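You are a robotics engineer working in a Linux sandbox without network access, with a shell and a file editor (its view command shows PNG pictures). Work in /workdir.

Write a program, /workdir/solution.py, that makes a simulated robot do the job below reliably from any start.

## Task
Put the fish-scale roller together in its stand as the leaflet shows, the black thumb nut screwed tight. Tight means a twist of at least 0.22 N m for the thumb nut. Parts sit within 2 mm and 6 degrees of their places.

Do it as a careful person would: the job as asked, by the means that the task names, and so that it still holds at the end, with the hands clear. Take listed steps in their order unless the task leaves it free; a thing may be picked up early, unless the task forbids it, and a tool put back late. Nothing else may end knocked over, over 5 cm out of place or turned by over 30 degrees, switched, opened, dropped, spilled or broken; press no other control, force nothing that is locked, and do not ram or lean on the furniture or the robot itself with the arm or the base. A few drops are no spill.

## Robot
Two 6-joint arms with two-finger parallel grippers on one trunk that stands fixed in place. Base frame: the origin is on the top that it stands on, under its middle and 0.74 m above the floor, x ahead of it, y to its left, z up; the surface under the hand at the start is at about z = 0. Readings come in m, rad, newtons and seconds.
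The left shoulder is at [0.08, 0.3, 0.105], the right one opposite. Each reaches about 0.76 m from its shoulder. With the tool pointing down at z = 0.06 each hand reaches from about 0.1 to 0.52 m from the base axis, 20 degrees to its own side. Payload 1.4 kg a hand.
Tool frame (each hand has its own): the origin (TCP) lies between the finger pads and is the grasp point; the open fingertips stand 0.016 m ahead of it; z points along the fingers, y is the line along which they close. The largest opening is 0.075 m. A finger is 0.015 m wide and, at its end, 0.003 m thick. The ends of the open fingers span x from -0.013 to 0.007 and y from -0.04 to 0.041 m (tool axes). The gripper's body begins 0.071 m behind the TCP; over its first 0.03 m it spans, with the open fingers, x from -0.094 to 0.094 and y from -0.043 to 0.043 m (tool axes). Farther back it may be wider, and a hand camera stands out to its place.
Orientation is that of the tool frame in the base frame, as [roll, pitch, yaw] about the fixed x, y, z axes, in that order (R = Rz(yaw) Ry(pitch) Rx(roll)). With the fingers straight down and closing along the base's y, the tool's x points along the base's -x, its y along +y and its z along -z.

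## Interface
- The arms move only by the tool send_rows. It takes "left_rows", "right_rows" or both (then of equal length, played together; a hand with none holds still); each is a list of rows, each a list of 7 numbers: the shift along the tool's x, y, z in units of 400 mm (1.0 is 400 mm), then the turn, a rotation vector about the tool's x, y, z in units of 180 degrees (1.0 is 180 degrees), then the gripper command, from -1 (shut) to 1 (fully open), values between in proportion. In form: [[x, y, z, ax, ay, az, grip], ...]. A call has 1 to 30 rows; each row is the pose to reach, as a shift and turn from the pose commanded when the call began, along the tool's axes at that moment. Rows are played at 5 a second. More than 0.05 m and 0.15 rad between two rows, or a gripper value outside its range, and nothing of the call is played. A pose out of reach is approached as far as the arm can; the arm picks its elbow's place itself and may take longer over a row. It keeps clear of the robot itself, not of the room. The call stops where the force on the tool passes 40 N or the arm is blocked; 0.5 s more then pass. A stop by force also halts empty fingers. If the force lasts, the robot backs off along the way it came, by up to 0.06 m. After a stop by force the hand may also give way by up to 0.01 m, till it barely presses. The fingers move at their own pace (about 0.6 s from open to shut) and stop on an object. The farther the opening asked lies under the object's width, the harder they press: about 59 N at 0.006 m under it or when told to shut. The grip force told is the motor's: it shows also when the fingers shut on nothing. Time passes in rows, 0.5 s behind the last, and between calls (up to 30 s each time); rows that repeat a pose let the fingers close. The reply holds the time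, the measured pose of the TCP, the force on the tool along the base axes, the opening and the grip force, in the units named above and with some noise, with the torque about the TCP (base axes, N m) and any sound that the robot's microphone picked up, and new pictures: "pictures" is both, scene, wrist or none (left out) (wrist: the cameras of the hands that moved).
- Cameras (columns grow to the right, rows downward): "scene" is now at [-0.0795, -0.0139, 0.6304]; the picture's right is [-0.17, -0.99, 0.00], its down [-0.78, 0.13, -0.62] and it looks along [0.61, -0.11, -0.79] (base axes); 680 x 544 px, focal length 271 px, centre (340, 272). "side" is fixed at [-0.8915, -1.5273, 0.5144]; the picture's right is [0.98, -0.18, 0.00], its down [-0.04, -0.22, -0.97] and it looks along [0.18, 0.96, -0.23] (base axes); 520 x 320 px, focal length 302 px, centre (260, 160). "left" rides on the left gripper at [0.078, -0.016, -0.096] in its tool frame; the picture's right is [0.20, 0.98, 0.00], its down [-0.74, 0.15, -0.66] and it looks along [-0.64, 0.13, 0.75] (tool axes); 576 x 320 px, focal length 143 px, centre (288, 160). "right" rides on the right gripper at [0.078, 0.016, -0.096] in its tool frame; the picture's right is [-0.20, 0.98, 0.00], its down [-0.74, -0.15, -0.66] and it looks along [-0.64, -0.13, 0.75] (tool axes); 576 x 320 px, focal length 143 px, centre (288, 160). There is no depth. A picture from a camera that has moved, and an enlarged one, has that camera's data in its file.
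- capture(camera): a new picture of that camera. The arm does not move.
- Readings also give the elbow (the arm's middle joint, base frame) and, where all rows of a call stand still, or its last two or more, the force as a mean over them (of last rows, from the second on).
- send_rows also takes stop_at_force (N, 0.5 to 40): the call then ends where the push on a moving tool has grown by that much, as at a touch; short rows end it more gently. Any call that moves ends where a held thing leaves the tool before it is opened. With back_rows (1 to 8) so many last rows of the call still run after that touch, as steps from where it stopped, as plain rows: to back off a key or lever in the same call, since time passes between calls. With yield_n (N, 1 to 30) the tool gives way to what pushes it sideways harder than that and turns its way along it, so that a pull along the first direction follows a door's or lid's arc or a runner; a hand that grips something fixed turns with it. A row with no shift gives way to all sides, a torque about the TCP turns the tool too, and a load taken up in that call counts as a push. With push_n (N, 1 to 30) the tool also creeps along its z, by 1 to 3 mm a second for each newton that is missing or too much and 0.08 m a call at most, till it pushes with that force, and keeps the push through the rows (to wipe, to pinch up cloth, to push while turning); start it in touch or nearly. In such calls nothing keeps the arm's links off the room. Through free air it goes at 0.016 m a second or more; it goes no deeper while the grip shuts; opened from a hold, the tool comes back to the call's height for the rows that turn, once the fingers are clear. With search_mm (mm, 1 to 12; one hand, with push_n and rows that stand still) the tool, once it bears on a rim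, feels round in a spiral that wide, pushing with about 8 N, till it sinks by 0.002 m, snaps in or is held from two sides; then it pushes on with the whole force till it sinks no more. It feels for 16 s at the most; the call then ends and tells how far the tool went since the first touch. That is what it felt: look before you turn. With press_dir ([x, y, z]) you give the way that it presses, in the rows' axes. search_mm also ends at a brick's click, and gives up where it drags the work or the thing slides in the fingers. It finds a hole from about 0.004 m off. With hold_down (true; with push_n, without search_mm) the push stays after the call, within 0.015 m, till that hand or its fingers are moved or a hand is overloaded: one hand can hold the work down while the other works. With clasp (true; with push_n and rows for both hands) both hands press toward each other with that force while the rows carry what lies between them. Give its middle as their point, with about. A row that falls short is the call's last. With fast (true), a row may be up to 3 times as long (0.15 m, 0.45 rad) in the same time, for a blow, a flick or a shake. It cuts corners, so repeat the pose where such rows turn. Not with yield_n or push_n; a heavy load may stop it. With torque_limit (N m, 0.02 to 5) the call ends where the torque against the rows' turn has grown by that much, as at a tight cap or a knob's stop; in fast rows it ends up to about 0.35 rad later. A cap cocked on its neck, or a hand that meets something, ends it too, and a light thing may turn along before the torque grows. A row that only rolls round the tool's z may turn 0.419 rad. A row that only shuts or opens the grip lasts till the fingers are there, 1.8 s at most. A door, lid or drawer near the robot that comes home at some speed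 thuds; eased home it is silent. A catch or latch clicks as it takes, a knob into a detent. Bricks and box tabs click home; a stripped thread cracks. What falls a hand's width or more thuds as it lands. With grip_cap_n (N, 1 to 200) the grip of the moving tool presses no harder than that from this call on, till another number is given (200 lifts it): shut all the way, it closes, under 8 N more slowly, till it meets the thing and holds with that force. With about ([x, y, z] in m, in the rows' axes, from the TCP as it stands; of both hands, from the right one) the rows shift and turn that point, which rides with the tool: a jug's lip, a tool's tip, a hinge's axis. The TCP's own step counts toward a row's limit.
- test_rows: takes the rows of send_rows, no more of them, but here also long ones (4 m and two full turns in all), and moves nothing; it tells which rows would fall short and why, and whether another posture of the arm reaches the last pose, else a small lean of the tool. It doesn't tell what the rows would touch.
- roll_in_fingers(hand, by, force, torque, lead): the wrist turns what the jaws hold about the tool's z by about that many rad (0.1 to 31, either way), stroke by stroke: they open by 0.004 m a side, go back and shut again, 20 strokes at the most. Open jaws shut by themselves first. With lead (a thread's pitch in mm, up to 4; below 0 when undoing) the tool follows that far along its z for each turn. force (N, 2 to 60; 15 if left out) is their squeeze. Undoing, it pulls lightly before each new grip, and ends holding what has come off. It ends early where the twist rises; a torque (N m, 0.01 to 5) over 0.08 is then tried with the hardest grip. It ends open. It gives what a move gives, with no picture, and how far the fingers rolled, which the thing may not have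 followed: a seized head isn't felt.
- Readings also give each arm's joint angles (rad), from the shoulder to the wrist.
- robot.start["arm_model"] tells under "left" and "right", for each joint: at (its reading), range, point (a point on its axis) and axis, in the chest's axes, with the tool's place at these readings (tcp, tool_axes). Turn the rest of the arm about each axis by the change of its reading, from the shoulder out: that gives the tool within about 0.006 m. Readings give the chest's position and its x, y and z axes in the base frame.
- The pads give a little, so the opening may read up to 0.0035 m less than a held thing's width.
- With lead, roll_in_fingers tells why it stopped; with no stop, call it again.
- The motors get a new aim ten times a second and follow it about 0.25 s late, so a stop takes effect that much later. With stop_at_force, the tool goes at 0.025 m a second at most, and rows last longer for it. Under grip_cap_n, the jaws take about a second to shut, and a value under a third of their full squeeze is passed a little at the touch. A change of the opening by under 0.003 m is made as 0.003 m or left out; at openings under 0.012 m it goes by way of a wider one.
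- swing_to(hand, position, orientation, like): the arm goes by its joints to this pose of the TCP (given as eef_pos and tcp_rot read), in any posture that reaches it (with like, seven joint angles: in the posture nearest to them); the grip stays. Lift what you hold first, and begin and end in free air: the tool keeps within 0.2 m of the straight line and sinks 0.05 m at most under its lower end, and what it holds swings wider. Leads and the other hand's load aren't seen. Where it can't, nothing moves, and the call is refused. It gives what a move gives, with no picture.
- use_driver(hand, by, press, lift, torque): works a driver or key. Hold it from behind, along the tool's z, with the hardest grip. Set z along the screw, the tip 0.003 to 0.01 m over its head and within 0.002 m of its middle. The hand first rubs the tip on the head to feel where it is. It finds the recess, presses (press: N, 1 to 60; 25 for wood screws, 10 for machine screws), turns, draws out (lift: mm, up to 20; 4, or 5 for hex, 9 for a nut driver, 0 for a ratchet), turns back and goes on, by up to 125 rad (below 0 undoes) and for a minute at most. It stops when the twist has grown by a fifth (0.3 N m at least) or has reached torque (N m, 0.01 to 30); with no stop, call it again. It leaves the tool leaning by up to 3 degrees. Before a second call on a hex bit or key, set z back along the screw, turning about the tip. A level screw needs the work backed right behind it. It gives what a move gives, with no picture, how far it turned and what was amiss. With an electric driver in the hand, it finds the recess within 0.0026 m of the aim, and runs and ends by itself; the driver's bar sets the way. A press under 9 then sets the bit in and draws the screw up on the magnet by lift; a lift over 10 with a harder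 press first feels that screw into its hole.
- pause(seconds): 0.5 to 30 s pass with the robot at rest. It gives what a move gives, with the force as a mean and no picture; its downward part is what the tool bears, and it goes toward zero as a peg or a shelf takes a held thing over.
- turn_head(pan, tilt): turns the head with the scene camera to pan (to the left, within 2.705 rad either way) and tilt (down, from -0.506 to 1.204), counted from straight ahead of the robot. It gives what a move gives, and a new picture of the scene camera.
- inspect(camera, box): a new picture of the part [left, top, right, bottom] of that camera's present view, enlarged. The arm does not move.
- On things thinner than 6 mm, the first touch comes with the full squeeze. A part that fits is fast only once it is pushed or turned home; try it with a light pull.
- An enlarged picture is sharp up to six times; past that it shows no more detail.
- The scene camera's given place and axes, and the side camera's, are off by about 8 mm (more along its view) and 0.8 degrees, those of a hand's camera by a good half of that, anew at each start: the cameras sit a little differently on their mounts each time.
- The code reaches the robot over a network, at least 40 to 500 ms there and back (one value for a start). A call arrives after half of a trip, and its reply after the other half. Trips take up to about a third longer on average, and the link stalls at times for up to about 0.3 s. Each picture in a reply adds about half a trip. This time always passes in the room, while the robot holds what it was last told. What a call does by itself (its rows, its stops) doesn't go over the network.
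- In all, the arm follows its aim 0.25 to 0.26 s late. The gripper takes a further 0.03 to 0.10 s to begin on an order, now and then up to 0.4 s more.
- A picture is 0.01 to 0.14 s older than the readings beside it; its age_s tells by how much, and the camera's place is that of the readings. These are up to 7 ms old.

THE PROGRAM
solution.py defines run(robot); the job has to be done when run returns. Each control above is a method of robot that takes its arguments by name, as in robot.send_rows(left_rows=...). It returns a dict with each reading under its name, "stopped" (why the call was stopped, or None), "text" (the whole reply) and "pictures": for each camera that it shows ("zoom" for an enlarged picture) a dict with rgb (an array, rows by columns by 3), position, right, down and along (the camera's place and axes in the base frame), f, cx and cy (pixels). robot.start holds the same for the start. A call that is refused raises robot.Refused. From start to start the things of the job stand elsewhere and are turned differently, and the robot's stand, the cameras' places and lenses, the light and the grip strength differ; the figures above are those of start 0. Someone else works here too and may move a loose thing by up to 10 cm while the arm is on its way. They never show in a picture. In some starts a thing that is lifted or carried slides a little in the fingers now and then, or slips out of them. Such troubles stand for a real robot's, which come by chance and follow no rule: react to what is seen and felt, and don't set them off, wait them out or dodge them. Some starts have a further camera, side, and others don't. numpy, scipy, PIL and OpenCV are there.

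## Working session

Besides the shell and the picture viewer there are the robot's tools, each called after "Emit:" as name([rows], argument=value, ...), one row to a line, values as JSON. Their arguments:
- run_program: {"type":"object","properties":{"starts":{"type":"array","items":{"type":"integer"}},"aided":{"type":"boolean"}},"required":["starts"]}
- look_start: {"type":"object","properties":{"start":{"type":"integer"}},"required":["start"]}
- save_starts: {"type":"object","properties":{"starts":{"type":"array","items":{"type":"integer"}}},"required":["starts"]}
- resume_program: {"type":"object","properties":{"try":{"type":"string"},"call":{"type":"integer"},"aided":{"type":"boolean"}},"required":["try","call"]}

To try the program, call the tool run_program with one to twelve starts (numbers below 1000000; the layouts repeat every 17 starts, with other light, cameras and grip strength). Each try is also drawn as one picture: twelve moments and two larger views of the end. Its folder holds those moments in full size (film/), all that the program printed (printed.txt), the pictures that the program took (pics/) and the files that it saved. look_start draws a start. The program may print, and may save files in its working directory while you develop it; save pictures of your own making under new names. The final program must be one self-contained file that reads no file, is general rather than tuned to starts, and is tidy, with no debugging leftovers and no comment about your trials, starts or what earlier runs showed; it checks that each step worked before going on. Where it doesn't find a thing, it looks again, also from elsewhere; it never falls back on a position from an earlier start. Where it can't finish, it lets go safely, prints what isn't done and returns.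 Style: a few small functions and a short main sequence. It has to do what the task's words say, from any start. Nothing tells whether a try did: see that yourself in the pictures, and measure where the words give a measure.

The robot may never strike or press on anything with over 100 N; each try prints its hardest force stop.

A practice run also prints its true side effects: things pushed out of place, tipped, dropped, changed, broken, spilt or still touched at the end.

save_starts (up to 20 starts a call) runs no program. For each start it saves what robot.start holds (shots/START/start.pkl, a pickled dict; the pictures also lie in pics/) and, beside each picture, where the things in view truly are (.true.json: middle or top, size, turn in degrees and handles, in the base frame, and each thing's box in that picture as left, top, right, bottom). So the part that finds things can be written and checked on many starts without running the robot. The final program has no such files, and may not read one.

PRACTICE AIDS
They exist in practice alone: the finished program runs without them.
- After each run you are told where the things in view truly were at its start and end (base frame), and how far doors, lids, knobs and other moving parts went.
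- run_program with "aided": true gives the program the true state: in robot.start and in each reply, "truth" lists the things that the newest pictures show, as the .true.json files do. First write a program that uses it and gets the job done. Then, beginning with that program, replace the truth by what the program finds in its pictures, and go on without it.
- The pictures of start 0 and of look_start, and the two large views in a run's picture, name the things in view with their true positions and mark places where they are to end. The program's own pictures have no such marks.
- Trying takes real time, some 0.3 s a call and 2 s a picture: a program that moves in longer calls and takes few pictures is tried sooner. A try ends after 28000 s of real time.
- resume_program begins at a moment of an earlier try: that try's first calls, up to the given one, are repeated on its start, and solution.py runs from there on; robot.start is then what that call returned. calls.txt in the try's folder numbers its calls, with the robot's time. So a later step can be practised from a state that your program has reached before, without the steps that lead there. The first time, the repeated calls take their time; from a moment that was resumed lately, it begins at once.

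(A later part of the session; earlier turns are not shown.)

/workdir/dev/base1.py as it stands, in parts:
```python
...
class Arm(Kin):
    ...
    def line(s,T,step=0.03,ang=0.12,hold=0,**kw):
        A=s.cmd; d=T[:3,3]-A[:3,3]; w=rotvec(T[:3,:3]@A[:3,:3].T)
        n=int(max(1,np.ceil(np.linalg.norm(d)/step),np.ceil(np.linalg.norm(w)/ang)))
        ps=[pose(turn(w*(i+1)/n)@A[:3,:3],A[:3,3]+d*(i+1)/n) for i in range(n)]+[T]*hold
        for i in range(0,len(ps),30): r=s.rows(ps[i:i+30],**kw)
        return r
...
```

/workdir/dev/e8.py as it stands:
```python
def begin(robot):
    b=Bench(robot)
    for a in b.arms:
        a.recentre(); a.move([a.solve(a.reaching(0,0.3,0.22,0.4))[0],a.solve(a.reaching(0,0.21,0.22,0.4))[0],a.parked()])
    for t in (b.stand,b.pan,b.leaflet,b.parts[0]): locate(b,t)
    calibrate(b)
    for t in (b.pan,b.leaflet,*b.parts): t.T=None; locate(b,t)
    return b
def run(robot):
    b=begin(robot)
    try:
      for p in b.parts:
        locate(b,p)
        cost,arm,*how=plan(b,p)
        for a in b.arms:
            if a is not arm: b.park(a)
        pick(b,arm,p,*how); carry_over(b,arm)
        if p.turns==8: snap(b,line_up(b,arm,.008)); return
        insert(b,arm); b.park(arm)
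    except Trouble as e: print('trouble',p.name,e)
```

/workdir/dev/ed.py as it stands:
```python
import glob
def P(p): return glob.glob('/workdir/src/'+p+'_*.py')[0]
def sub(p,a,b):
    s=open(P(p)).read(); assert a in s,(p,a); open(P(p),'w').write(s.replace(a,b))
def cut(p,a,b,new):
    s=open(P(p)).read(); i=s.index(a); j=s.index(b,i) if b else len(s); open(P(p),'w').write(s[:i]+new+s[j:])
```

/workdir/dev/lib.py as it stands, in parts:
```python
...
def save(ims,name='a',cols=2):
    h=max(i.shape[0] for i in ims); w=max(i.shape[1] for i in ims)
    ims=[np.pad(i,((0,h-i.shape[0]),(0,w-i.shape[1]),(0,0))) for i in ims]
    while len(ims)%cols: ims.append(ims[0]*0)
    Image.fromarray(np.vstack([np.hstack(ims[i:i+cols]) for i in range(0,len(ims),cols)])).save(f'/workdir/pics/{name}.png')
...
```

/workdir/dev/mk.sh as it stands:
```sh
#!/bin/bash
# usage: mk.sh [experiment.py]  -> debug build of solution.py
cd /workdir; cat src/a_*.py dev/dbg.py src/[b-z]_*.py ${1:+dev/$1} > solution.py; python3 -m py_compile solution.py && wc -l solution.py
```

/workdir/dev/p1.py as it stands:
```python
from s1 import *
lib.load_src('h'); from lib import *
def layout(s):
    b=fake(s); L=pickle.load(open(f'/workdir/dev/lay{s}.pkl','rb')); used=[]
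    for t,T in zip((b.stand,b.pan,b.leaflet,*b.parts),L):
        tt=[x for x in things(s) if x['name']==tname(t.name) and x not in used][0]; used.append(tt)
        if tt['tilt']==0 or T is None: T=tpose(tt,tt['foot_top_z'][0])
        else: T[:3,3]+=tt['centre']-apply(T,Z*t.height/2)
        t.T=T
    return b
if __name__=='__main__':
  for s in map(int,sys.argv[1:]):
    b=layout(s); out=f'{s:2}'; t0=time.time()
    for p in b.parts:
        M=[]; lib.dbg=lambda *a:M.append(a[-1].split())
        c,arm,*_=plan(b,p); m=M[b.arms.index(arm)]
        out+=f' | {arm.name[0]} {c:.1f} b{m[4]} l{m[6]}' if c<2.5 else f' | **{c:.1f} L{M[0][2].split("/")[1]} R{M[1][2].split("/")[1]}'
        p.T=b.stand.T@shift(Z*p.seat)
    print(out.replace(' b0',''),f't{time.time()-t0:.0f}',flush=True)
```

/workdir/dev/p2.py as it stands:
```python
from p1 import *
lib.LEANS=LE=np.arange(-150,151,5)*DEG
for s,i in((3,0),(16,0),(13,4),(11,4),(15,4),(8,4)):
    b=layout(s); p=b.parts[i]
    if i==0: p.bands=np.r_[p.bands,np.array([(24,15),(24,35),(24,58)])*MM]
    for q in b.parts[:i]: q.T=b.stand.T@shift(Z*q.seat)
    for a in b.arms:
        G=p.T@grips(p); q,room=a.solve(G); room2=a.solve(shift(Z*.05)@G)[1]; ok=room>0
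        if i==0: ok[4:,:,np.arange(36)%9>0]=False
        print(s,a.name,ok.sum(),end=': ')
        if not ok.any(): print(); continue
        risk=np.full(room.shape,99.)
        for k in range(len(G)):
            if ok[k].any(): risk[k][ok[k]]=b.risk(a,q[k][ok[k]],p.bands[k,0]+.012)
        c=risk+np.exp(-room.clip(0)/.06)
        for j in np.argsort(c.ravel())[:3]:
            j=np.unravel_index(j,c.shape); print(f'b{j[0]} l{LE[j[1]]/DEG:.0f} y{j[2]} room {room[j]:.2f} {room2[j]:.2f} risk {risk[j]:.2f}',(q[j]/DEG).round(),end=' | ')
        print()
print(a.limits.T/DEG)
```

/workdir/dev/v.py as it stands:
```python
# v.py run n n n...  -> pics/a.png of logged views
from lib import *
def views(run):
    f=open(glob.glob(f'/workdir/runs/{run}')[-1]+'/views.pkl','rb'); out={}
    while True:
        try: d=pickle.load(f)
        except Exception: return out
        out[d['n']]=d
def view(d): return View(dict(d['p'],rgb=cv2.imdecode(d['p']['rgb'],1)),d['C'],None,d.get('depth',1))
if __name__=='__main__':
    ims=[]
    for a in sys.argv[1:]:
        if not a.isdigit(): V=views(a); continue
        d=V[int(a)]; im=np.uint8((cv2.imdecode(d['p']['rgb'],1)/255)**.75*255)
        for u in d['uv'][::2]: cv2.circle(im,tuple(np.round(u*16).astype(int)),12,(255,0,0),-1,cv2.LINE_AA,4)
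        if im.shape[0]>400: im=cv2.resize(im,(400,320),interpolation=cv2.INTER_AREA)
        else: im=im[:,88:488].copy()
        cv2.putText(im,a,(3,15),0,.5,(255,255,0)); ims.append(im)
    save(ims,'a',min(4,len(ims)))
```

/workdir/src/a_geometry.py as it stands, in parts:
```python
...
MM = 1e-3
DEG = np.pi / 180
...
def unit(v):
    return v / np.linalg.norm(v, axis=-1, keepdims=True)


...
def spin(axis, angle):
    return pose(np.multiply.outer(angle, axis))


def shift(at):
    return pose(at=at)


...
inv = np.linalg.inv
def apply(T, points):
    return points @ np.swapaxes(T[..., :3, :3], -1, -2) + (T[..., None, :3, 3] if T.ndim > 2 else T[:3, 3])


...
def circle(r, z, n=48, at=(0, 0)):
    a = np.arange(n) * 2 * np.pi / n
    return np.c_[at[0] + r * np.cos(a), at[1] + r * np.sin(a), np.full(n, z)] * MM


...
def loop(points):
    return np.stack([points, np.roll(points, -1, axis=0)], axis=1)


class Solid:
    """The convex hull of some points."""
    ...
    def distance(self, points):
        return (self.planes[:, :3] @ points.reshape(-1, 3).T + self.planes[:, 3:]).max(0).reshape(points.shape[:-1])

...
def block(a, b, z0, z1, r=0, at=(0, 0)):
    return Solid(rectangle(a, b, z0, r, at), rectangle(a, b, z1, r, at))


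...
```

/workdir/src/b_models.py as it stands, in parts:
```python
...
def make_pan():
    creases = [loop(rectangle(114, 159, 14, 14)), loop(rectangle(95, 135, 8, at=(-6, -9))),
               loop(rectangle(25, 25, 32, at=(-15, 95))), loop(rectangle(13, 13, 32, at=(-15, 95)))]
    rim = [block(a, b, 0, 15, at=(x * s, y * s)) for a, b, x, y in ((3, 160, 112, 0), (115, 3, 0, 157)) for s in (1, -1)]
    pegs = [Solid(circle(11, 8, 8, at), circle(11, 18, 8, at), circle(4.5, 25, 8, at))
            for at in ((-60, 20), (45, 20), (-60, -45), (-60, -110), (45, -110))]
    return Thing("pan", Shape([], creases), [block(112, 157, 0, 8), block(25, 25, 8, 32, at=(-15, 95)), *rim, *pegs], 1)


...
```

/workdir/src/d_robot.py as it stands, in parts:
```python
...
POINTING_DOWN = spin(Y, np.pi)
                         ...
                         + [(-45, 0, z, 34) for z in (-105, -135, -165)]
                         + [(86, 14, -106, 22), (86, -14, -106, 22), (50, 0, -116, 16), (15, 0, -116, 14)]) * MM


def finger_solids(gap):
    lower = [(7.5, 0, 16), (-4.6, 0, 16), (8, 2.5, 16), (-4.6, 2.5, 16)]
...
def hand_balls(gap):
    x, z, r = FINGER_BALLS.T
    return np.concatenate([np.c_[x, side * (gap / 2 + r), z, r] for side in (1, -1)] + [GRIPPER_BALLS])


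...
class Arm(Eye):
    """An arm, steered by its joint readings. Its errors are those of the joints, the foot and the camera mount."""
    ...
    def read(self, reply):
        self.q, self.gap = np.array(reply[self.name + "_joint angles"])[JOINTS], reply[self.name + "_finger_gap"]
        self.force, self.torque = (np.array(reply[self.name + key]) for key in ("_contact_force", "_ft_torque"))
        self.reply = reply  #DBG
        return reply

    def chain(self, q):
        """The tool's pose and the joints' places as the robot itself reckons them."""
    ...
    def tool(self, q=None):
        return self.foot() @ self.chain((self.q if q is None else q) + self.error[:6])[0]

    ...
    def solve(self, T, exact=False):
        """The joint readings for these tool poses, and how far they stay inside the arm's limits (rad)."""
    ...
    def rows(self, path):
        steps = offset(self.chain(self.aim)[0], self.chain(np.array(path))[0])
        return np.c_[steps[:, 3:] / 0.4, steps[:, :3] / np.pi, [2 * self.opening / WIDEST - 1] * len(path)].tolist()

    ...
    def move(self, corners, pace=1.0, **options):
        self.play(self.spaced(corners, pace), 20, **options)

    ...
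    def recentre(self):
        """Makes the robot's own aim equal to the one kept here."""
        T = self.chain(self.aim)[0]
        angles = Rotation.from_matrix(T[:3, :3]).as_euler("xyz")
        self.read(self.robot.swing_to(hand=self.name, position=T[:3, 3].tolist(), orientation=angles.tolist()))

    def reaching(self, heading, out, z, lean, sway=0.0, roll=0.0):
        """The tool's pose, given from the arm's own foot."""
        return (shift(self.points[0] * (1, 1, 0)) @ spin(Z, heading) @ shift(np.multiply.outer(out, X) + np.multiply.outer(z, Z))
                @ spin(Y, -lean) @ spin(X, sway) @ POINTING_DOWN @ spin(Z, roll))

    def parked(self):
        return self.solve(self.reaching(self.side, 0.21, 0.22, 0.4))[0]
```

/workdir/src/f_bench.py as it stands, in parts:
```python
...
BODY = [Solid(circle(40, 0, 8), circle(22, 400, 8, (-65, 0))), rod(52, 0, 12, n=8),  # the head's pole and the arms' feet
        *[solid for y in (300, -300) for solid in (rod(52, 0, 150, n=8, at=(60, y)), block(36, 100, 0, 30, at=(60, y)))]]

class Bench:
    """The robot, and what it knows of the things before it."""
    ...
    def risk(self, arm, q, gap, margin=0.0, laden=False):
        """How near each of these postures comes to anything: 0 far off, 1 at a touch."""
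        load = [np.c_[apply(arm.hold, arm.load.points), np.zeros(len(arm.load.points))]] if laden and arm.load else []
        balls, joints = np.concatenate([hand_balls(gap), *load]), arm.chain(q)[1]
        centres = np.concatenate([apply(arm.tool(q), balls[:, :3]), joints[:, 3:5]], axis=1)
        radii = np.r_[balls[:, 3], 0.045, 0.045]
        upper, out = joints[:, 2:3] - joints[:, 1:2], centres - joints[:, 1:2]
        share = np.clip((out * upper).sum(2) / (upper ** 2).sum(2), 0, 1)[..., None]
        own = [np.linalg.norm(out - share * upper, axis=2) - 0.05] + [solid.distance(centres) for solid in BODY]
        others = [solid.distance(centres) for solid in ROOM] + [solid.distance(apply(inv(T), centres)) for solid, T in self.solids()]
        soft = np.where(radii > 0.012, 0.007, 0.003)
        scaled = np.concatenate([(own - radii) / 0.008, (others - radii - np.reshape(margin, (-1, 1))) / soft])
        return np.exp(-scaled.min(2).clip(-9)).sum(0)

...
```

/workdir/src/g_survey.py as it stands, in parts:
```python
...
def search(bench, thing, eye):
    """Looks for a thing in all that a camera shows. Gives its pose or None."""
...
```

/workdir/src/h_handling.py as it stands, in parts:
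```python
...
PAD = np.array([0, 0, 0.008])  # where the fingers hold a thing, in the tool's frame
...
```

View /workdir/pics/a.png

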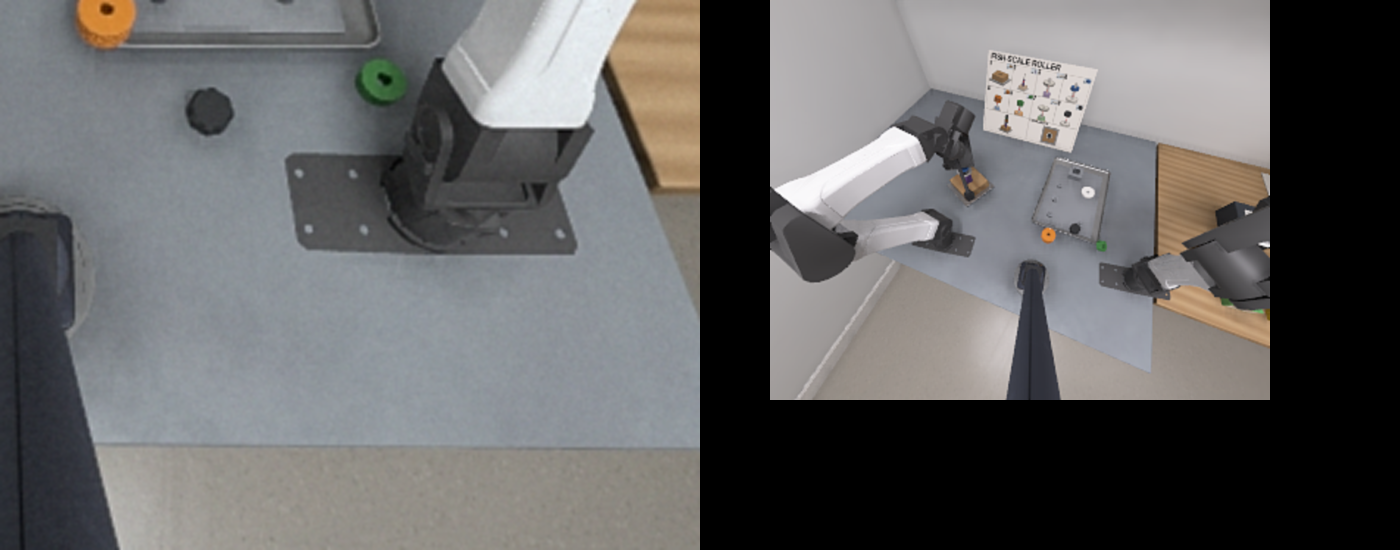

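```bash
cd /workdir/dev; cat > e10.py <<'E'
def run(robot):
    R=Arm(robot,'right'); a=R; rng=np.random.default_rng(1); S=[]
    a.recentre(); a.opening=.05; a.move([a.solve(a.reaching(0,0.3,0.22,0.4))[0],a.solve(a.reaching(0,0.21,0.14,0))[0]])
    while len(S)<160:
        q,room=a.solve(a.reaching(0,rng.uniform(.02,.09),rng.uniform(.02,.1),rng.uniform(-.7,.3),rng.uniform(-.4,.4),rng.uniform(-1.5,1.5)))
        if room<.05: continue
        path=np.linspace(a.aim,q,31)[1:]; r=robot.test_rows(right_rows=a.rows(path)); S.append((path,{k:v for k,v in r.items() if k not in('pictures','truth')}))
    _pickle.dump(S,open('exp.pkl','wb'))
E
./mk.sh e10.py
cat > p4.py <<'E'
from p1 import *
import re,collections
S=pickle.load(open('../runs/021_start13/exp.pkl','rb'))
for s in S[:4]: print(s[1])
E
```

```text
1021 solution.py
```

Emit:
run_program(starts=[13], aided=true)

```text
start 13: the program ran to its end; ended at 15 s after 163 calls; force stops 0; side effects: none; picture: runs/021_start13/film.png
truly, at the start (base frame, m): roller stand middle [0.237, 0.145, 0.023], turned 48.0 degrees; roller handle middle [0.46, -0.227, 0.09], turned 78.0 degrees; stitch disc middle [0.357, -0.218, 0.022], turned -89.0 degrees; narrow spacer middle [0.29, -0.114, 0.023], turned -89.0 degrees; scale drum middle [0.195, -0.067, 0.027], turned 140.0 degrees; wide spacer middle [0.15, -0.283, 0.008], turned 7.0 degrees; stitch disc middle [0.355, -0.113, 0.022], turned -89.0 degrees; thumb nut middle [0.123, -0.146, 0.01], turned -103.0 degrees; roller pan middle [0.336, -0.173, 0.016], turned -89.0 degrees; leaflet middle [0.609, 0.181, 0.133], turned -95.0 degrees; garnish pan middle [0.461, -0.182, -0.247], turned -89.0 degrees; pond cake middle [0.457, 0.138, -0.221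], turned -89.0 degrees; sprinkles jar middle [0.253, -0.655, 0.035], turned -94.0 degrees; fin pan middle [0.453, 0.458, -0.226], turned -89.0 degrees
truly, at the end (base frame, m): roller stand middle [0.237, 0.145, 0.023], turned 48.0 degrees; roller handle middle [0.46, -0.227, 0.09], turned 78.0 degrees; stitch disc middle [0.357, -0.218, 0.022], turned -89.0 degrees; narrow spacer middle [0.29, -0.114, 0.023], turned -89.0 degrees; scale drum middle [0.195, -0.067, 0.027], turned 140.0 degrees; wide spacer middle [0.15, -0.283, 0.008], turned 7.0 degrees; stitch disc middle [0.355, -0.113, 0.022], turned -89.0 degrees; thumb nut middle [0.123, -0.146, 0.01], turned -103.0 degrees; roller pan middle [0.336, -0.173, 0.016], turned -89.0 degrees; leaflet middle [0.609, 0.181, 0.133], turned -95.0 degrees; sprinkles jar middle [0.253, -0.655, 0.035], turned -94.0 degrees; pond cake middle [0.457, 0.138, -0.221], turned -89.0 degrees; fin pan middle [0.453, 0.458, -0.226], turned -89.0 degrees; garnish pan middle [0.461, -0.182, -0.247], turned -89.0 degrees
```

```bash
cd /workdir/dev; python3 p4.py | cut -c1-700
```

```text
{'stopped': None, 'text': "right hand would fall short: row 30 (row 30: the arm would meet the robot's body; short by 0.007 m and 0.035 rad; no clear posture reaches the last pose from here; it does with the tool turned by [0.436, 0.279, -0.087] rad about the base axes)", 'right hand would fall short': "row 30 (row 30: the arm would meet the robot's body; short by 0.007 m and 0.035 rad; no clear posture reaches the last pose from here; it does with the tool turned by [0.436, 0.279, -0.087] rad about the base axes)"}
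{'stopped': None, 'text': "right hand would fall short: row 20, 21, 22, 23, 24, 25, 26, 27, 28, 29, 30 (row 20: the arm would meet the robot's body; short by 0.005 m and 0.017 rad; no clear posture reaches the last pose from here)", 'right hand would fall short': "row 20, 21, 22, 23, 24, 25, 26, 27, 28, 29, 30 (row 20: the arm would meet the robot's body; short by 0.005 m and 0.017 rad; no clear posture reaches the last pose from here)"}
{'stopped': None, 'text': "right hand would fall short: row 26, 27, 28, 29, 30 (row 26: the arm would meet the robot's body; short by 0.006 m and 0.07 rad; no clear posture reaches the last pose from here)", 'right hand would fall short': "row 26, 27, 28, 29, 30 (row 26: the arm would meet the robot's body; short by 0.006 m and 0.07 rad; no clear posture reaches the last pose from here)"}
{'stopped': None, 'text': "right hand would fall short: row 25, 26, 27, 28, 29, 30 (row 25: the arm would meet the robot's body; short by 0.005 m and 0.052 rad; no clear posture reaches the last pose from here)", 'right hand would fall short': "row 25, 26, 27, 28, 29, 30 (row 25: the arm would meet the robot's body; short by 0.005 m and 0.052 rad; no clear posture reaches the last pose from here)"}
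```

```bash
cd /workdir/dev; cat > p4.py <<'E'
from p1 import *
import re
S=pickle.load(open('../runs/021_start13/exp.pkl','rb')); b=layout(13); a=b.arms[1]
def cl(q):
    B=hand_balls(.05); J=a.chain(q)[1]; C=apply(a.tool(q),B[:,:3]); r=B[:,3]; up=J[2]-J[1]; o=C-J[1]
    u=np.linalg.norm(o-np.clip(o@up/(up@up),0,1)[:,None]*up,axis=1)-r; d=BODY[4].distance(C)-r; cam=B[:,0]>.04
    return np.array([u[cam].min(),u[~cam].min(),d[cam].min(),d[~cam].min()])*1000
bad=[];good=[]
for path,r in S:
    m=re.search(r'short: row (\d+)',r['text'])
    if m: q=path[int(m[1])-3]; bad.append(np.r_[cl(q),q[1:]/DEG])
    else: good.append(np.r_[cl(path[-1]),path[-1][1:]/DEG])
bad=np.array(bad);good=np.array(good); print(len(bad),len(good))
ims=[]
for i,j in((0,1),(2,3),(0,2),(1,3)):
    im=np.full((400,400,3),255,np.uint8)
    for g in range(0,101,10): cv2.line(im,(60+g*4,0),(60+g*4,400),(200,200,200) if g else 0); cv2.line(im,(0,340-g*4),(400,340-g*4),(200,200,200) if g else 0)
    for A,c in((bad,(255,0,0)),(good,(0,150,0))):
        for x in A: cv2.circle(im,(int(60+4*x[i]),int(340-4*x[j])),2,c,-1)
    cv2.putText(im,f'{i} {j}',(3,15),0,.5,0); ims.append(im)
save(ims,'a',4)
print(bad[np.argsort(-bad[:,:2].min(1))[:12]].round())
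E
python3 p4.py
```

```text
147 13
[[ 68.  58.  16.  27. -21. 140.  68.  89. -43.]
 [ 59.  58.  25.  17. -28. 132.  80.  79. -41.]
 [ 69.  57.  27.  19.  -6. 131.  80.  84. -42.]
 [ 90.  56.  32.  10. -31. 133.  80. 103.  59.]
 [ 56.  57.   6.  24. -19. 139.  71.  82. -41.]
 [ 66.  56.  25.  15.  -6. 134.  77.  90. -38.]
 [ 61.  56.  45.  21.  -2. 127.  84.  89.  32.]
 [ 93.  55.  43.  17. -20. 134.  79.  76. -62.]
 [ 73.  55.  25.  22. -20. 137.  74. 103.  52.]
 [ 82.  55.  27.  22. -18. 130.  82.  81. -50.]
 [106.  55.  52.  17. -14. 133.  80.  99.  64.]
 [ 57.  55.  22.  19. -12. 132.  80.  80. -39.]]
```

View /workdir/pics/a.png

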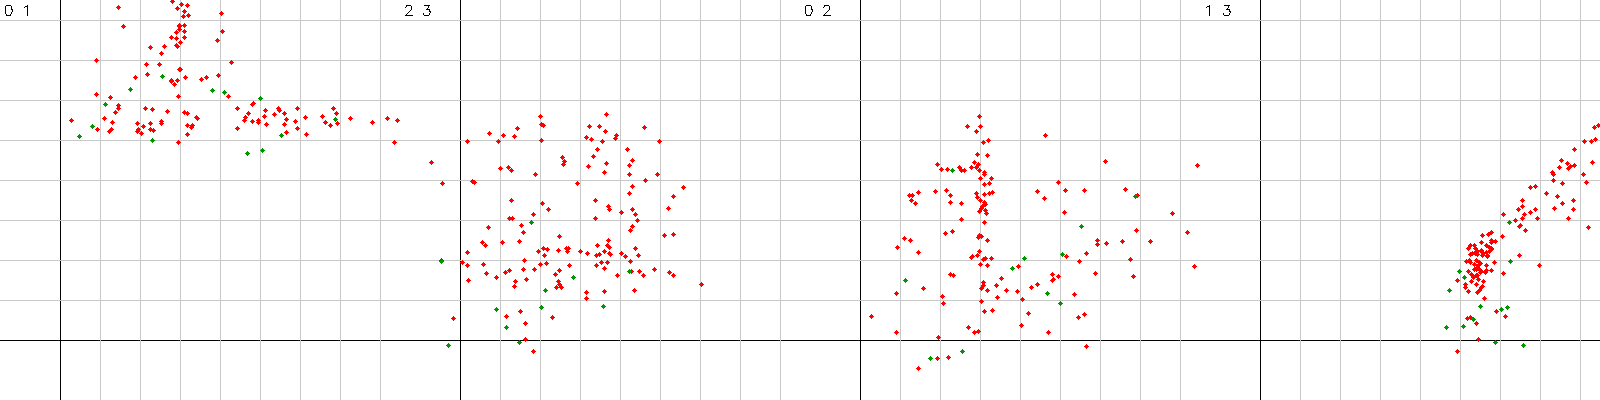

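```bash
cd /workdir/dev; cat > e10.py <<'E'
def run(robot):
    b=Bench(robot); S=[]; p=b.parts[4]; T=shift([.15,-.283,0]); L,R=b.arms
    for a in b.arms:
        a.recentre(); a.opening=.048; a.move([a.solve(a.reaching(0,0.3,0.22,0.4))[0],a.solve(a.reaching(0,0.21,0.22,0.4))[0],a.parked()])
    for a,P,leans in ((R,(0,.2,.14,0),range(-35,1,5)),(L,(-1.4,.5,.15,.7),range(35,56,5))):
      if a is L: R.move([R.parked()]); L.move([L.solve(L.reaching(-1.2,0.21,0.22,0.4))[0]])
      a.move([a.solve(a.reaching(*P))[0]])
      for l in leans:
        for y in range(36):
            q,room=a.solve(T@shift(Z*.0135)@spin(Z,y*10*DEG)@spin(Y,-l*DEG)@POINTING_DOWN@shift(-PAD),True)
            if room<.05: continue
            path=np.linspace(a.aim,q,31)[1:]; r=robot.test_rows(**{a.name+'_rows':a.rows(path)}); S.append((path,{'text':r['text'],'k':(a.name,l,y)}))
    _pickle.dump(S,open('exp.pkl','wb'))
E
./mk.sh e10.py
cat > p5.py <<'E'
from p1 import *
import re
S=pickle.load(open('../runs/022_start13/exp.pkl','rb')); last=None
for path,r in sorted(S,key=lambda s:(s[1]['k'][:2],s[0][-1][5])):
    m=re.search(r'short: row (\d+)',r['text'])
    if r['k'][:2]!=last: last=r['k'][:2]; print('\n',last,end=' ')
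    print(f"{path[-1][5]/DEG:.0f}:{m[1] if m else 'OK'}",end=' ')
E
```

```text
1026 solution.py
```

Emit:
run_program(starts=[13], aided=true)

```text
start 13: the program ran to its end; ended at 43 s after 301 calls; force stops 0; side effects: none; picture: runs/022_start13/film.png
truly, at the start (base frame, m): roller stand middle [0.237, 0.145, 0.023], turned 48.0 degrees; roller handle middle [0.46, -0.227, 0.09], turned 78.0 degrees; stitch disc middle [0.357, -0.218, 0.022], turned -89.0 degrees; narrow spacer middle [0.29, -0.114, 0.023], turned -89.0 degrees; scale drum middle [0.195, -0.067, 0.027], turned 140.0 degrees; wide spacer middle [0.15, -0.283, 0.008], turned 7.0 degrees; stitch disc middle [0.355, -0.113, 0.022], turned -89.0 degrees; thumb nut middle [0.123, -0.146, 0.01], turned -103.0 degrees; roller pan middle [0.336, -0.173, 0.016], turned -89.0 degrees; leaflet middle [0.609, 0.181, 0.133], turned -95.0 degrees; garnish pan middle [0.461, -0.182, -0.247], turned -89.0 degrees; pond cake middle [0.457, 0.138, -0.221], turned -89.0 degrees; sprinkles jar middle [0.253, -0.655, 0.035], turned -94.0 degrees; fin pan middle [0.453, 0.458, -0.226], turned -89.0 degrees
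truly, at the end (base frame, m): roller stand middle [0.237, 0.145, 0.023], turned 48.0 degrees; roller handle middle [0.46, -0.227, 0.09], turned 78.0 degrees; scale drum middle [0.195, -0.067, 0.027], turned 140.0 degrees; wide spacer middle [0.15, -0.283, 0.008], turned 7.0 degrees; thumb nut middle [0.123, -0.146, 0.01], turned -103.0 degrees; roller pan middle [0.336, -0.173, 0.016], turned -89.0 degrees; sprinkles jar middle [0.253, -0.655, 0.035], turned -94.0 degrees
```

```bash
cd /workdir/dev; python3 p5.py
```

```text
 ('left', 35) -37:20 -27:20 -17:20 -8:22 1:21 10:21 20:21 30:21 
 ('left', 40) -48:22 -37:22 -26:22 -17:22 -8:23 1:22 10:22 19:22 29:21 39:21 
 ('left', 45) -47:OK -35:27 -25:24 -16:24 -7:23 1:22 9:22 18:22 28:21 38:21 50:19 
 ('left', 50) -58:OK -45:OK -34:OK -24:28 -15:25 -7:24 1:23 9:22 17:21 26:21 36:20 48:16 
 ('left', 55) -57:OK -43:OK -32:OK -22:OK -14:27 -6:24 1:23 8:22 16:21 24:20 34:17 46:14 61:13 
 ('right', -35) -37:18 -36:17 -36:20 -34:25 -34:15 -31:27 -29:27 -26:26 -23:26 -19:27 -16:28 -13:29 -10:30 -6:30 -3:OK 0:OK 3:OK 7:OK 10:OK 13:OK 17:OK 20:OK 23:OK 26:OK 29:30 32:28 33:17 34:25 36:23 36:19 37:21 
 ('right', -30) -43:18 -42:20 -41:17 -41:22 -38:24 -35:27 -32:29 -29:26 -25:25 -22:26 -18:26 -14:27 -11:27 -7:28 -3:28 0:29 4:OK 8:OK 11:OK 15:OK 18:OK 22:OK 26:OK 29:OK 33:29 36:26 39:24 41:16 41:22 43:20 43:18 
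 ('right', -25) -51:18 -49:20 -47:22 -43:23 -40:26 -36:27 -32:30 -28:24 -24:24 -20:25 -16:25 -12:26 -8:26 -4:26 0:27 4:29 8:OK 12:OK 16:OK 21:OK 25:OK 29:OK 33:30 36:27 40:25 44:23 47:21 50:19 51:17 
 ('right', -20) -61:18 -57:19 -53:21 -49:23 -45:24 -40:26 -36:28 -31:24 -27:23 -22:23 -18:24 -13:24 -9:24 -4:24 0:25 5:27 9:OK 14:OK 18:OK 23:OK 27:OK 32:30 36:28 41:26 45:24 50:22 54:21 58:19 61:17 
 ('right', -15) -73:18 -67:20 -61:21 -56:22 -50:24 -45:25 -40:27 -35:24 -30:23 -25:22 -20:22 -15:22 -10:22 -5:23 0:23 5:25 10:28 15:OK 20:OK 25:OK 30:OK 35:29 40:27 46:25 51:23 56:22 62:20 67:19 73:18 
 ('right', -10) -78:20 -70:21 -63:22 -57:23 -50:24 -44:26 -39:27 -33:22 -27:21 -22:21 -16:21 -11:21 -5:21 0:22 6:24 11:27 17:OK 22:OK 28:OK 34:30 39:28 45:26 51:24 57:23 64:22 71:21 79:20 
 ('right', -5) -100:21 -89:21 -80:21 -72:22 -64:23 -57:24 -50:25 -43:26 -37:22 -30:20 -24:20 -18:20 -12:20 -6:20 0:21 6:22 13:25 19:OK 25:OK 31:30 37:28 44:27 51:25 58:23 65:23 73:22 81:21 91:20 
 ('right', 0) -113:22 -101:22 -91:22 -81:22 -72:23 -64:23 -56:24 -48:25 -41:22 -34:20 -27:19 -20:19 -13:19 -6:19 0:20 7:21 14:24 21:OK 28:30 35:28 42:27 49:25 57:24 65:23 73:22 82:22 92:22 103:22 115:22 
```

```bash
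cd /workdir/dev; cat > p4.py <<'E'
from p1 import *
import re
S=pickle.load(open('../runs/021_start13/exp.pkl','rb'))+[s for s in pickle.load(open('../runs/022_start13/exp.pkl','rb')) if s[1]['k'][0]=='right']; b=layout(13); a=b.arms[1]
bad=[];good=[]
for path,r in S:
    m=re.search(r'short: row (\d+)',r['text'])
    bad.append((path[int(m[1])-1]+path[int(m[1])-2])/2) if m else good.append(path[-1])
def prep(q):
    q=np.array(q); J=a.chain(q)[1]; return apply(inv(a.tool(q)),J[:,1:3])*1000   # upper arm in tool frame
Bd,Gd=prep(bad),prep(good)
def dist(J,c,s0):
    up=unit(J[:,1]-J[:,0]); o=c-J[:,0]; return np.linalg.norm(o-np.clip((o*up).sum(1),s0,260)[:,None]*up,axis=1)
def cl(x,J): return np.array([dist(J,c[:3],x[0])-c[3] for c in x[1:].reshape(-1,4)])
x0=np.array([0,86,16,-106,52,-11,45,-75,70,-11,-45,-75,70,-60,45,-75,70,-60,-45,-75,70.])
r=least_squares(lambda x:np.r_[cl(x,Bd).min(0),cl(x,Gd).min(0).clip(max=0)*2,(x-x0)*.05],x0,loss='soft_l1',f_scale=2)
print(r.x[0],r.x[1:].reshape(-1,4).round()); c=cl(r.x,Bd); print(np.percentile(c.min(0),[0,5,25,50,75,95,100]),np.bincount(c.argmin(0)),np.sort(cl(r.x,Gd).min(0)).round())
E
python3 p4.py
```

```text
255.02122300823467 [[  86.   16. -106.   52.]
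 [ -28.    3. -239.  232.]
 [ -43.    0. -235.  247.]
 [ -60.   45.  -75.   70.]
 [ -60.  -45.  -75.   70.]]
[-0.6  -0.38 -0.15 -0.01  0.14  0.53  1.4 ] [  0 148 193] [-1. -0. -0. -0. -0. -0. -0. -0. -0. -0.  0.  0.  0.  0.  0.  0.  0.  0.  0.  0.  0.  0.  0.  0.  0.  0.  0.  0.  0.  0.  0.  0.  0.  0.  0.  0.  1.  1.  1.  1.  1.  1.
  1.  1.  1.  1.  1.  1.  1.  1.  1.  1.]
```

```bash
cd /workdir/dev; python3 - <<'E'
s=open('p4.py').read()
s=s.replace("(x-x0)*.05],x0,loss='soft_l1',f_scale=2)","(x-x0)*.15],x0,loss='soft_l1',f_scale=2,bounds=(x0-45,x0+45))").replace("Bd,Gd=","Bd,Gd=")
s+='''
J=Bd; 
for k,cc in enumerate(r.x[1:].reshape(-1,4)):
    m=c.argmin(0)==k
    if m.any(): print(k,np.percentile(((cc[:3]-J[m,0])*unit(J[m,1]-J[m,0])).sum(1),[0,25,50,75,100]).round())
'''
open('p4.py','w').write(s)
E
python3 p4.py
```

```text
17.700804257334024 [[  79.   18. -136.   67.]
 [   1.   28.  -65.   74.]
 [  -1.  -31.  -65.   72.]
 [ -61.   43.  -76.   68.]
 [ -62.  -43.  -77.   67.]]
[-12.96  -4.37  -1.62   0.08   1.59   5.83  16.32] [159  80 100   1   1] [-6. -5. -1. -0. -0.  1.  1.  2.  3.  3.  3.  4.  4.  4.  5.  5.  5.  6.  6.  6.  6.  7.  8.  8.  8.  8.  8.  9.  9.  9. 10. 12. 12. 12. 12. 12. 12. 13. 13. 13. 14. 14.
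 15. 16. 16. 16. 17. 17. 19. 20. 22. 23.]
0 [ 64.  83.  88. 112. 134.]
1 [-30. -18.  -7.   8.  37.]
2 [-42. -23.  -9.   6.  39.]
3 [2. 2. 2. 2. 2.]
4 [3. 3. 3. 3. 3.]
```

```bash
cd /workdir/dev; python3 - <<'E'
from ed import *
cut('b','    rim = [block(a, b, 0, 15','    pegs =','''    corners = np.array([(115, 151), (106, 160), (-106, 160), (-115, 151), (-115, -151), (-106, -160), (106, -160), (115, -151)])
    rim = [Solid(*[np.c_[ends * k, [z, z]] * MM for k in (0.965, 1) for z in (0, 15)]) for ends in loop(corners)]
''')
sub('b','block(112, 157, 0, 8)','block(108, 153, 0, 8, 14)')
cut('f','        upper, out = joints','        others =','''        upper, out = unit(joints[:, 2:3] - joints[:, 1:2]), apply(arm.tool(q), GUARD_BALLS[:, :3] * (1, arm.side, 1)) - joints[:, 1:2]
        along = np.clip((out * upper).sum(2), 0.018, 0.26)[..., None]
        guard = (np.linalg.norm(out - along * upper, axis=2) - GUARD_BALLS[:, 3]).min(1) / 0.004
        own = [solid.distance(centres) for solid in BODY]
''')
sub('f','return np.exp(-scaled.min(2).clip(-9)).sum(0)','return np.exp(-np.r_[scaled.min(2), [guard]].clip(-9)).sum(0)')
sub('d','''(15, 0, -116, 14)]) * MM
''','''(15, 0, -116, 14)]) * MM
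# Balls round the left hand that the robot keeps off the axis of its upper arm; the right hand's are mirrored.
GUARD_BALLS = np.array([(79, -18, -136, 69), (0, 30, -65, 75), (0, -30, -65, 75)]) * MM
''')
sub('f','block(36, 100, 0, 30','block(36, 100, 0, 22')
E
python3 p2.py | grep -e ^13 -e ^11; ./mk.sh e8.py
```

```text
13 left 516: b2 l45 y22 room 0.20 -0.03 risk 2.89 [ 73.  62.  42.  50.  52. -50.] | b2 l45 y23 room 0.51 0.28 risk 3.78 [ 75.  54.  57.  36.  58. -39.] | b1 l45 y22 room 0.21 -0.02 risk 4.06 [ 73.  62.  42.  49.  52. -50.] | 
13 right 2489: b2 l-30 y35 room 0.37 0.15 risk 3.24 [  3.   8. 135.  67.  87.   5.] | b2 l-35 y28 room 0.43 0.18 risk 3.97 [-41.   2. 146.  63.  72.  27.] | b2 l-30 y34 room 0.38 0.15 risk 4.09 [ -3.   7. 136.  66.  85.   9.] | 
11 left 545: b2 l70 y35 room 0.53 0.26 risk 0.50 [ 75.  49.  58.  57.  62. -43.] | b2 l70 y0 room 0.78 0.59 risk 0.51 [ 77.  42.  71.  44.  70. -35.] | b1 l70 y0 room 0.79 0.60 risk 0.55 [ 77.  41.  72.  43.  70. -35.] | 
11 right 1775: b2 l-60 y16 room 0.36 0.14 risk 0.90 [ 40.   7. 130.  67.  80. -12.] | b2 l-60 y15 room 0.34 0.13 risk 1.01 [ 33.  10. 129.  68.  75. -14.] | b1 l-60 y16 room 0.37 0.15 risk 1.07 [ 40.   8. 130.  67.  80. -12.] | 
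1037 solution.py
```

Emit:
run_program(starts=[12,4], aided=true)

```text
start 12: the program ran to its end; ended at 507 s after 301 calls; force stops 0; side effects: none; picture: runs/023_start12/film.png
truly, at the start (base frame, m): roller stand middle [0.236, 0.151, 0.023], turned 143.0 degrees; roller handle middle [0.474, -0.135, 0.09], turned -168.0 degrees; stitch disc middle [0.387, -0.118, 0.022], turned -77.0 degrees; narrow spacer middle [0.3, -0.03, 0.023], turned -77.0 degrees; scale drum middle [0.194, -0.16, 0.021], turned 172.0 degrees; wide spacer middle [0.299, -0.171, 0.016], turned 10.0 degrees; stitch disc middle [0.364, -0.016, 0.022], turned -77.0 degrees; thumb nut middle [0.116, -0.077, 0.01], turned -142.0 degrees; leaflet middle [0.561, 0.307, 0.133], turned -78.0 degrees; roller pan middle [0.358, -0.079, 0.016], turned -77.0 degrees; sprinkles jar middle [0.375, -0.567, 0.035], turned -82.0 degrees
truly, at the end (base frame, m): roller stand middle [0.236, 0.151, 0.023], turned 143.0 degrees; roller handle middle [0.236, 0.151, 0.094], turned 143.0 degrees; stitch disc middle [0.236, 0.15, 0.101], turned -99.0 degrees; scale drum middle [0.236, 0.151, 0.128], turned -116.0 degrees; wide spacer middle [0.3, -0.171, 0.016], turned 10.0 degrees; stitch disc middle [0.365, -0.016, 0.022], turned -77.0 degrees; thumb nut middle [0.116, -0.077, 0.01], turned -142.0 degrees; roller pan middle [0.359, -0.079, 0.016], turned -77.0 degrees; sprinkles jar middle [0.375, -0.567, 0.035], turned -82.0 degrees; leaflet middle [0.561, 0.307, 0.133], turned -78.0 degrees
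trouble wide spacer the wide spacer is not where it was

start 4: the program crashed; ended at 45 s after 25 calls; force stops 0; side effects: none; picture: runs/023_start4/film.png
truly, at the start (base frame, m): roller stand middle [0.221, 0.152, 0.023], turned 113.0 degrees; roller handle middle [0.463, 0.019, 0.09], turned 47.0 degrees; stitch disc middle [0.365, -0.124, 0.022], turned -89.0 degrees; narrow spacer middle [0.298, -0.02, 0.023], turned -89.0 degrees; scale drum middle [0.233, -0.095, 0.026], turned 52.0 degrees; wide spacer middle [0.165, -0.117, 0.008], turned 128.0 degrees; stitch disc middle [0.363, -0.019, 0.022], turned -89.0 degrees; thumb nut middle [0.197, -0.217, 0.01], turned 50.0 degrees; roller pan middle [0.344, -0.08, 0.016], turned -89.0 degrees; leaflet middle [0.626, 0.145, 0.133], turned -78.0 degrees; sprinkles jar middle [0.331, -0.574, 0.035], turned -88.0 degrees; pond cake middle [0.451, 0.235, -0.221], turned -83.0 degrees; garnish pan middle [0.489, -0.082, -0.247], turned -83.0 degrees
truly, at the end (base frame, m): roller stand middle [0.202, 0.204, 0.023], turned 115.0 degrees; roller handle middle [0.463, 0.019, 0.09], turned 47.0 degrees; stitch disc middle [0.365, -0.124, 0.022], turned -89.0 degrees; narrow spacer middle [0.298, -0.02, 0.023], turned -89.0 degrees; scale drum middle [0.233, -0.095, 0.026], turned 52.0 degrees; wide spacer middle [0.165, -0.117, 0.008], turned 128.0 degrees; stitch disc middle [0.363, -0.019, 0.022], turned -89.0 degrees; thumb nut middle [0.197, -0.217, 0.01], turned 50.0 degrees; sprinkles jar middle [0.331, -0.574, 0.035], turned -88.0 degrees; roller pan middle [0.344, -0.08, 0.016], turned -89.0 degrees
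Traceback (most recent call last):
  File "solution.py", line 1027, in run
    b=begin(robot)
  File "solution.py", line 1023, in begin
    calibrate(b)
    ~~~~~~~~~^^^
  File "solution.py", line 777, in calibrate
    bench.travel(arm, q, 0.04)
    ~~~~~~~~~~~~^^^^^^^^^^^^^^
  File "solution.py", line 725, in travel
    arm.move(self.route(arm, goal, margin), 0.6 if arm.load else 0.9)
    ~~~~~~~~^^^^^^^^^^^^^^^^^^^^^^^^^^^^^^^^^^^^^^^^^^^^^^^^^^^^^^^^^
  File "solution.py", line 519, in move
    self.play(self.spaced(corners, pace), 20, **options)
    ~~~~~~~~~^^^^^^^^^^^^^^^^^^^^^^^^^^^^^^^^^^^^^^^^^^^
  File "solution.py", line 512, in play
    raise Trouble("the arm cannot go that way")
<run_path>.Trouble: the arm cannot go that way
```

```bash
cd /workdir; cut -c1-330 runs/023_start4/dbg.txt; cut -c1-100 runs/023_start4/calls.txt | tail -9; grep -v -e '^sight' -e '^search' -e measure -e ease runs/023_start12/dbg.txt | cut -c1-120| tail -32;  tail -5 runs/023_start12/dbg.txt | cut -c1-150; grep 'search wide' runs/023_start12/dbg.txt
```

```text
search stand scene [228.76 157.05  -0.51] 1.0
  measure stand scene 1.00 1.00 [ 0.4 -0.5  0.4  2.6  0.4 -3.5] #1 t6
search pan scene [352.27 -71.53  -4.98] 0.82
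  measure pan scene 0.81 1.00 [ 0.2  0.5  0.2  1.5  2.8 -3.2] #2 t11
search leaflet scene [637.01 153.51   3.78] 0.75
search handle scene [528.  27.  20.] 0.78
search handle scene [480.  27.  20.] 0.9
sight scene 1.0 [ 0.12 -0.03  0.03  0.05  0.11 -0.08]
sight left 0.73 [-2.38 -3.97  2.79  1.62 47.17 -5.68]
sight left 0.9 [ -2.22   2.3    2.47 -11.7   42.57  -6.56]
sight left 1.0 [-2.98  2.02  2.22 -2.12 45.83 -2.44]
REFUSED left hand would fall short: row 9, 10, 11, 12, 13, 14, 15 (row 9: the arm would meet the robot's body; short by 0.007 m and 0.07 rad; another posture of the arm reaches the last pose)
17 34.2 s send_rows
18 34.4 s inspect
19 35.0 s test_rows
20 38.6 s send_rows
21 38.8 s inspect
22 39.5 s test_rows
23 43.6 s send_rows
24 43.8 s inspect
25 44.5 s test_rows
  line up [-0.3  -0.16  0.51  0.39  0.08 -1.2 ] [0.  2.8 0.2]
  lower 0.024 [-0.   0.1  0.1 -1.3  0.2  0.4] [-0.3  1.8  0.7]
  lower 0.011 [-0.1 -0.   0.2 -1.3 -0.5 -0.6] [ 0.  -0.4  0.3]
  lower 0.0015 [ 0.2  0.3  0.1 -0.8  0.5  0.7] [ 0.1 -2.2 -1. ]
plan lower stitch disc left 1.27 pick 0.58/0.29 band 0 lean 40 open 0.072
plan lower stitch disc right 1.06 pick 0.38/0.13 band 0 lean 40 open 0.072
  gripped 0.0465 0.0479 [2.9 0.7 1.7] 36.0
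  line up [-3.36 -0.04 -0.    1.08 -3.1   9.41] [-1.3 -5.3 -4.5]
  line up [-0.12 -0.08 -0.   -0.87 -0.43  0.04] [-0.5 -0.7 -0.2]
  lower 0.071 [ 0.  -0.1  0.   0.2  0.1  1.3] [-0.2 -0.9 -0.9]
  lower 0.058 [ 0.3  0.1  0.1 -0.3  0.5  0.5] [ 0.9  0.9 -0.5]
  lower 0.0015 [0.3 0.1 0.2 0.2 0.8 1.3] [0.6 4.6 2.2]
plan narrow spacer left 1.16 pick 0.18/0.06 band 0 lean 30 open 0.058
plan narrow spacer right 1.18 pick 0.26/0.06 band 0 lean 40 open 0.058
  gripped 0.0322 0.034 [-2.2  1.9  0.1] 35.4
  line up [ 0.55 -0.6   0.   -5.    5.3  12.99] [ 2.7 -2.4  3.7]
  line up [-0.17 -0.24  0.   -0.4  -1.74  1.64] [-0.5  0.7  0. ]
  line up [ 0.25  1.03  0.    1.13  0.7  -0.52] [-0.7  0.3 -1.6]
  lower 0.063 [-0.3  0.2  0.  -0.5  0.6  0.4] [0.5 0.7 0.3]
  lower 0.05 [-0.5  0.  -0.1 -0.5 -0.7  0.8] [-1.9 -0.2 -2.6]
  lower 0.009 [-0.3 -0.3 -0.2  0.2 -0.5  0.1] [-1.1  0.8 -0.7]
plan scale drum left 0.55 pick 0.23/0.03 band 0 lean 40 open 0.069
plan scale drum right 0.80 pick 0.31/0.03 band 1 lean 40 open 0.057
  gripped 0.0431 0.045 [ 0.4 -1.4 -0.3] 35.7
  line up [ 0.32 -0.27  0.    5.74 -2.34 11.74] [ 0.8 -1.6  2.4]
  line up [-0.07  0.5  -0.   -1.85  0.67 -1.17] [-0.4  0.2 -0.4]
  line up [ 0.01 -0.07  0.   -0.64 -0.13 -1.04] [ 1.   1.2 -0.8]
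  lower 0.053 [ 0.2 -0.2  0.3 -0.3  0.8  0.8] [ 1.9 -1.5  0.3]
  lower 0.04 [ 0.1 -0.   0.1 -0.5  0.  -0.7] [ 1.3 -1.6  1.1]
  lower 0.0015 [ 0.1 -0.3  0.1 -0.4  0.5  0.8] [ 1.7 -0.5  1.6]
plan wide spacer left inf pick inf/0.68 band 0 lean -130 open 0.058
plan wide spacer right 1.63 pick 0.61/0.43 band 0 lean 80 open 0.058
   ease [ 1.  2. -7.  3. -1. -1.] [ 0.3 -0.1  0.3] [ 0.   0.4 -1.6]
  measure wide spacer scene 0.92 0.70 [ 0.1 -3.5  2.4  7.7 -0.5 12. ] #74 t383
plan wide spacer left inf pick inf/0.68 band 0 lean -130 open 0.058
plan wide spacer right 1.63 pick 0.61/0.43 band 0 lean 80 open 0.058
  measure wide spacer right 0.42 0.82 [ 1.6 -0.1  1.7  3.8 -1.8  0.3] #75 t386
search wide spacer scene [ 294. -168.   20.] 0.84
```

View /workdir/runs/023_start4/film.png

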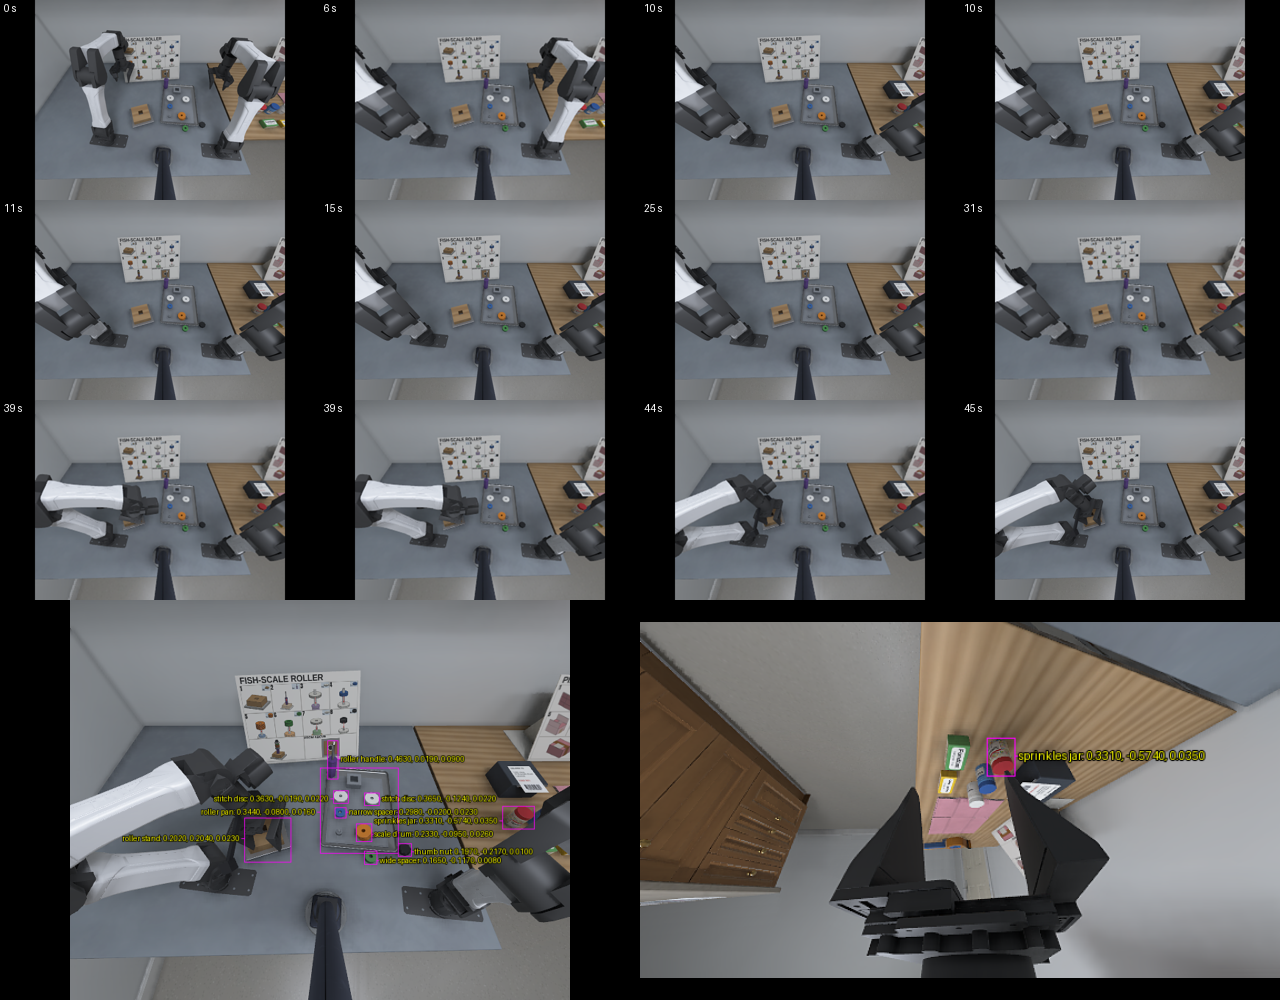

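```bash
cd /workdir/dev; python3 v.py '023*12' 74 75 66 67
```

```text
(no output)
```

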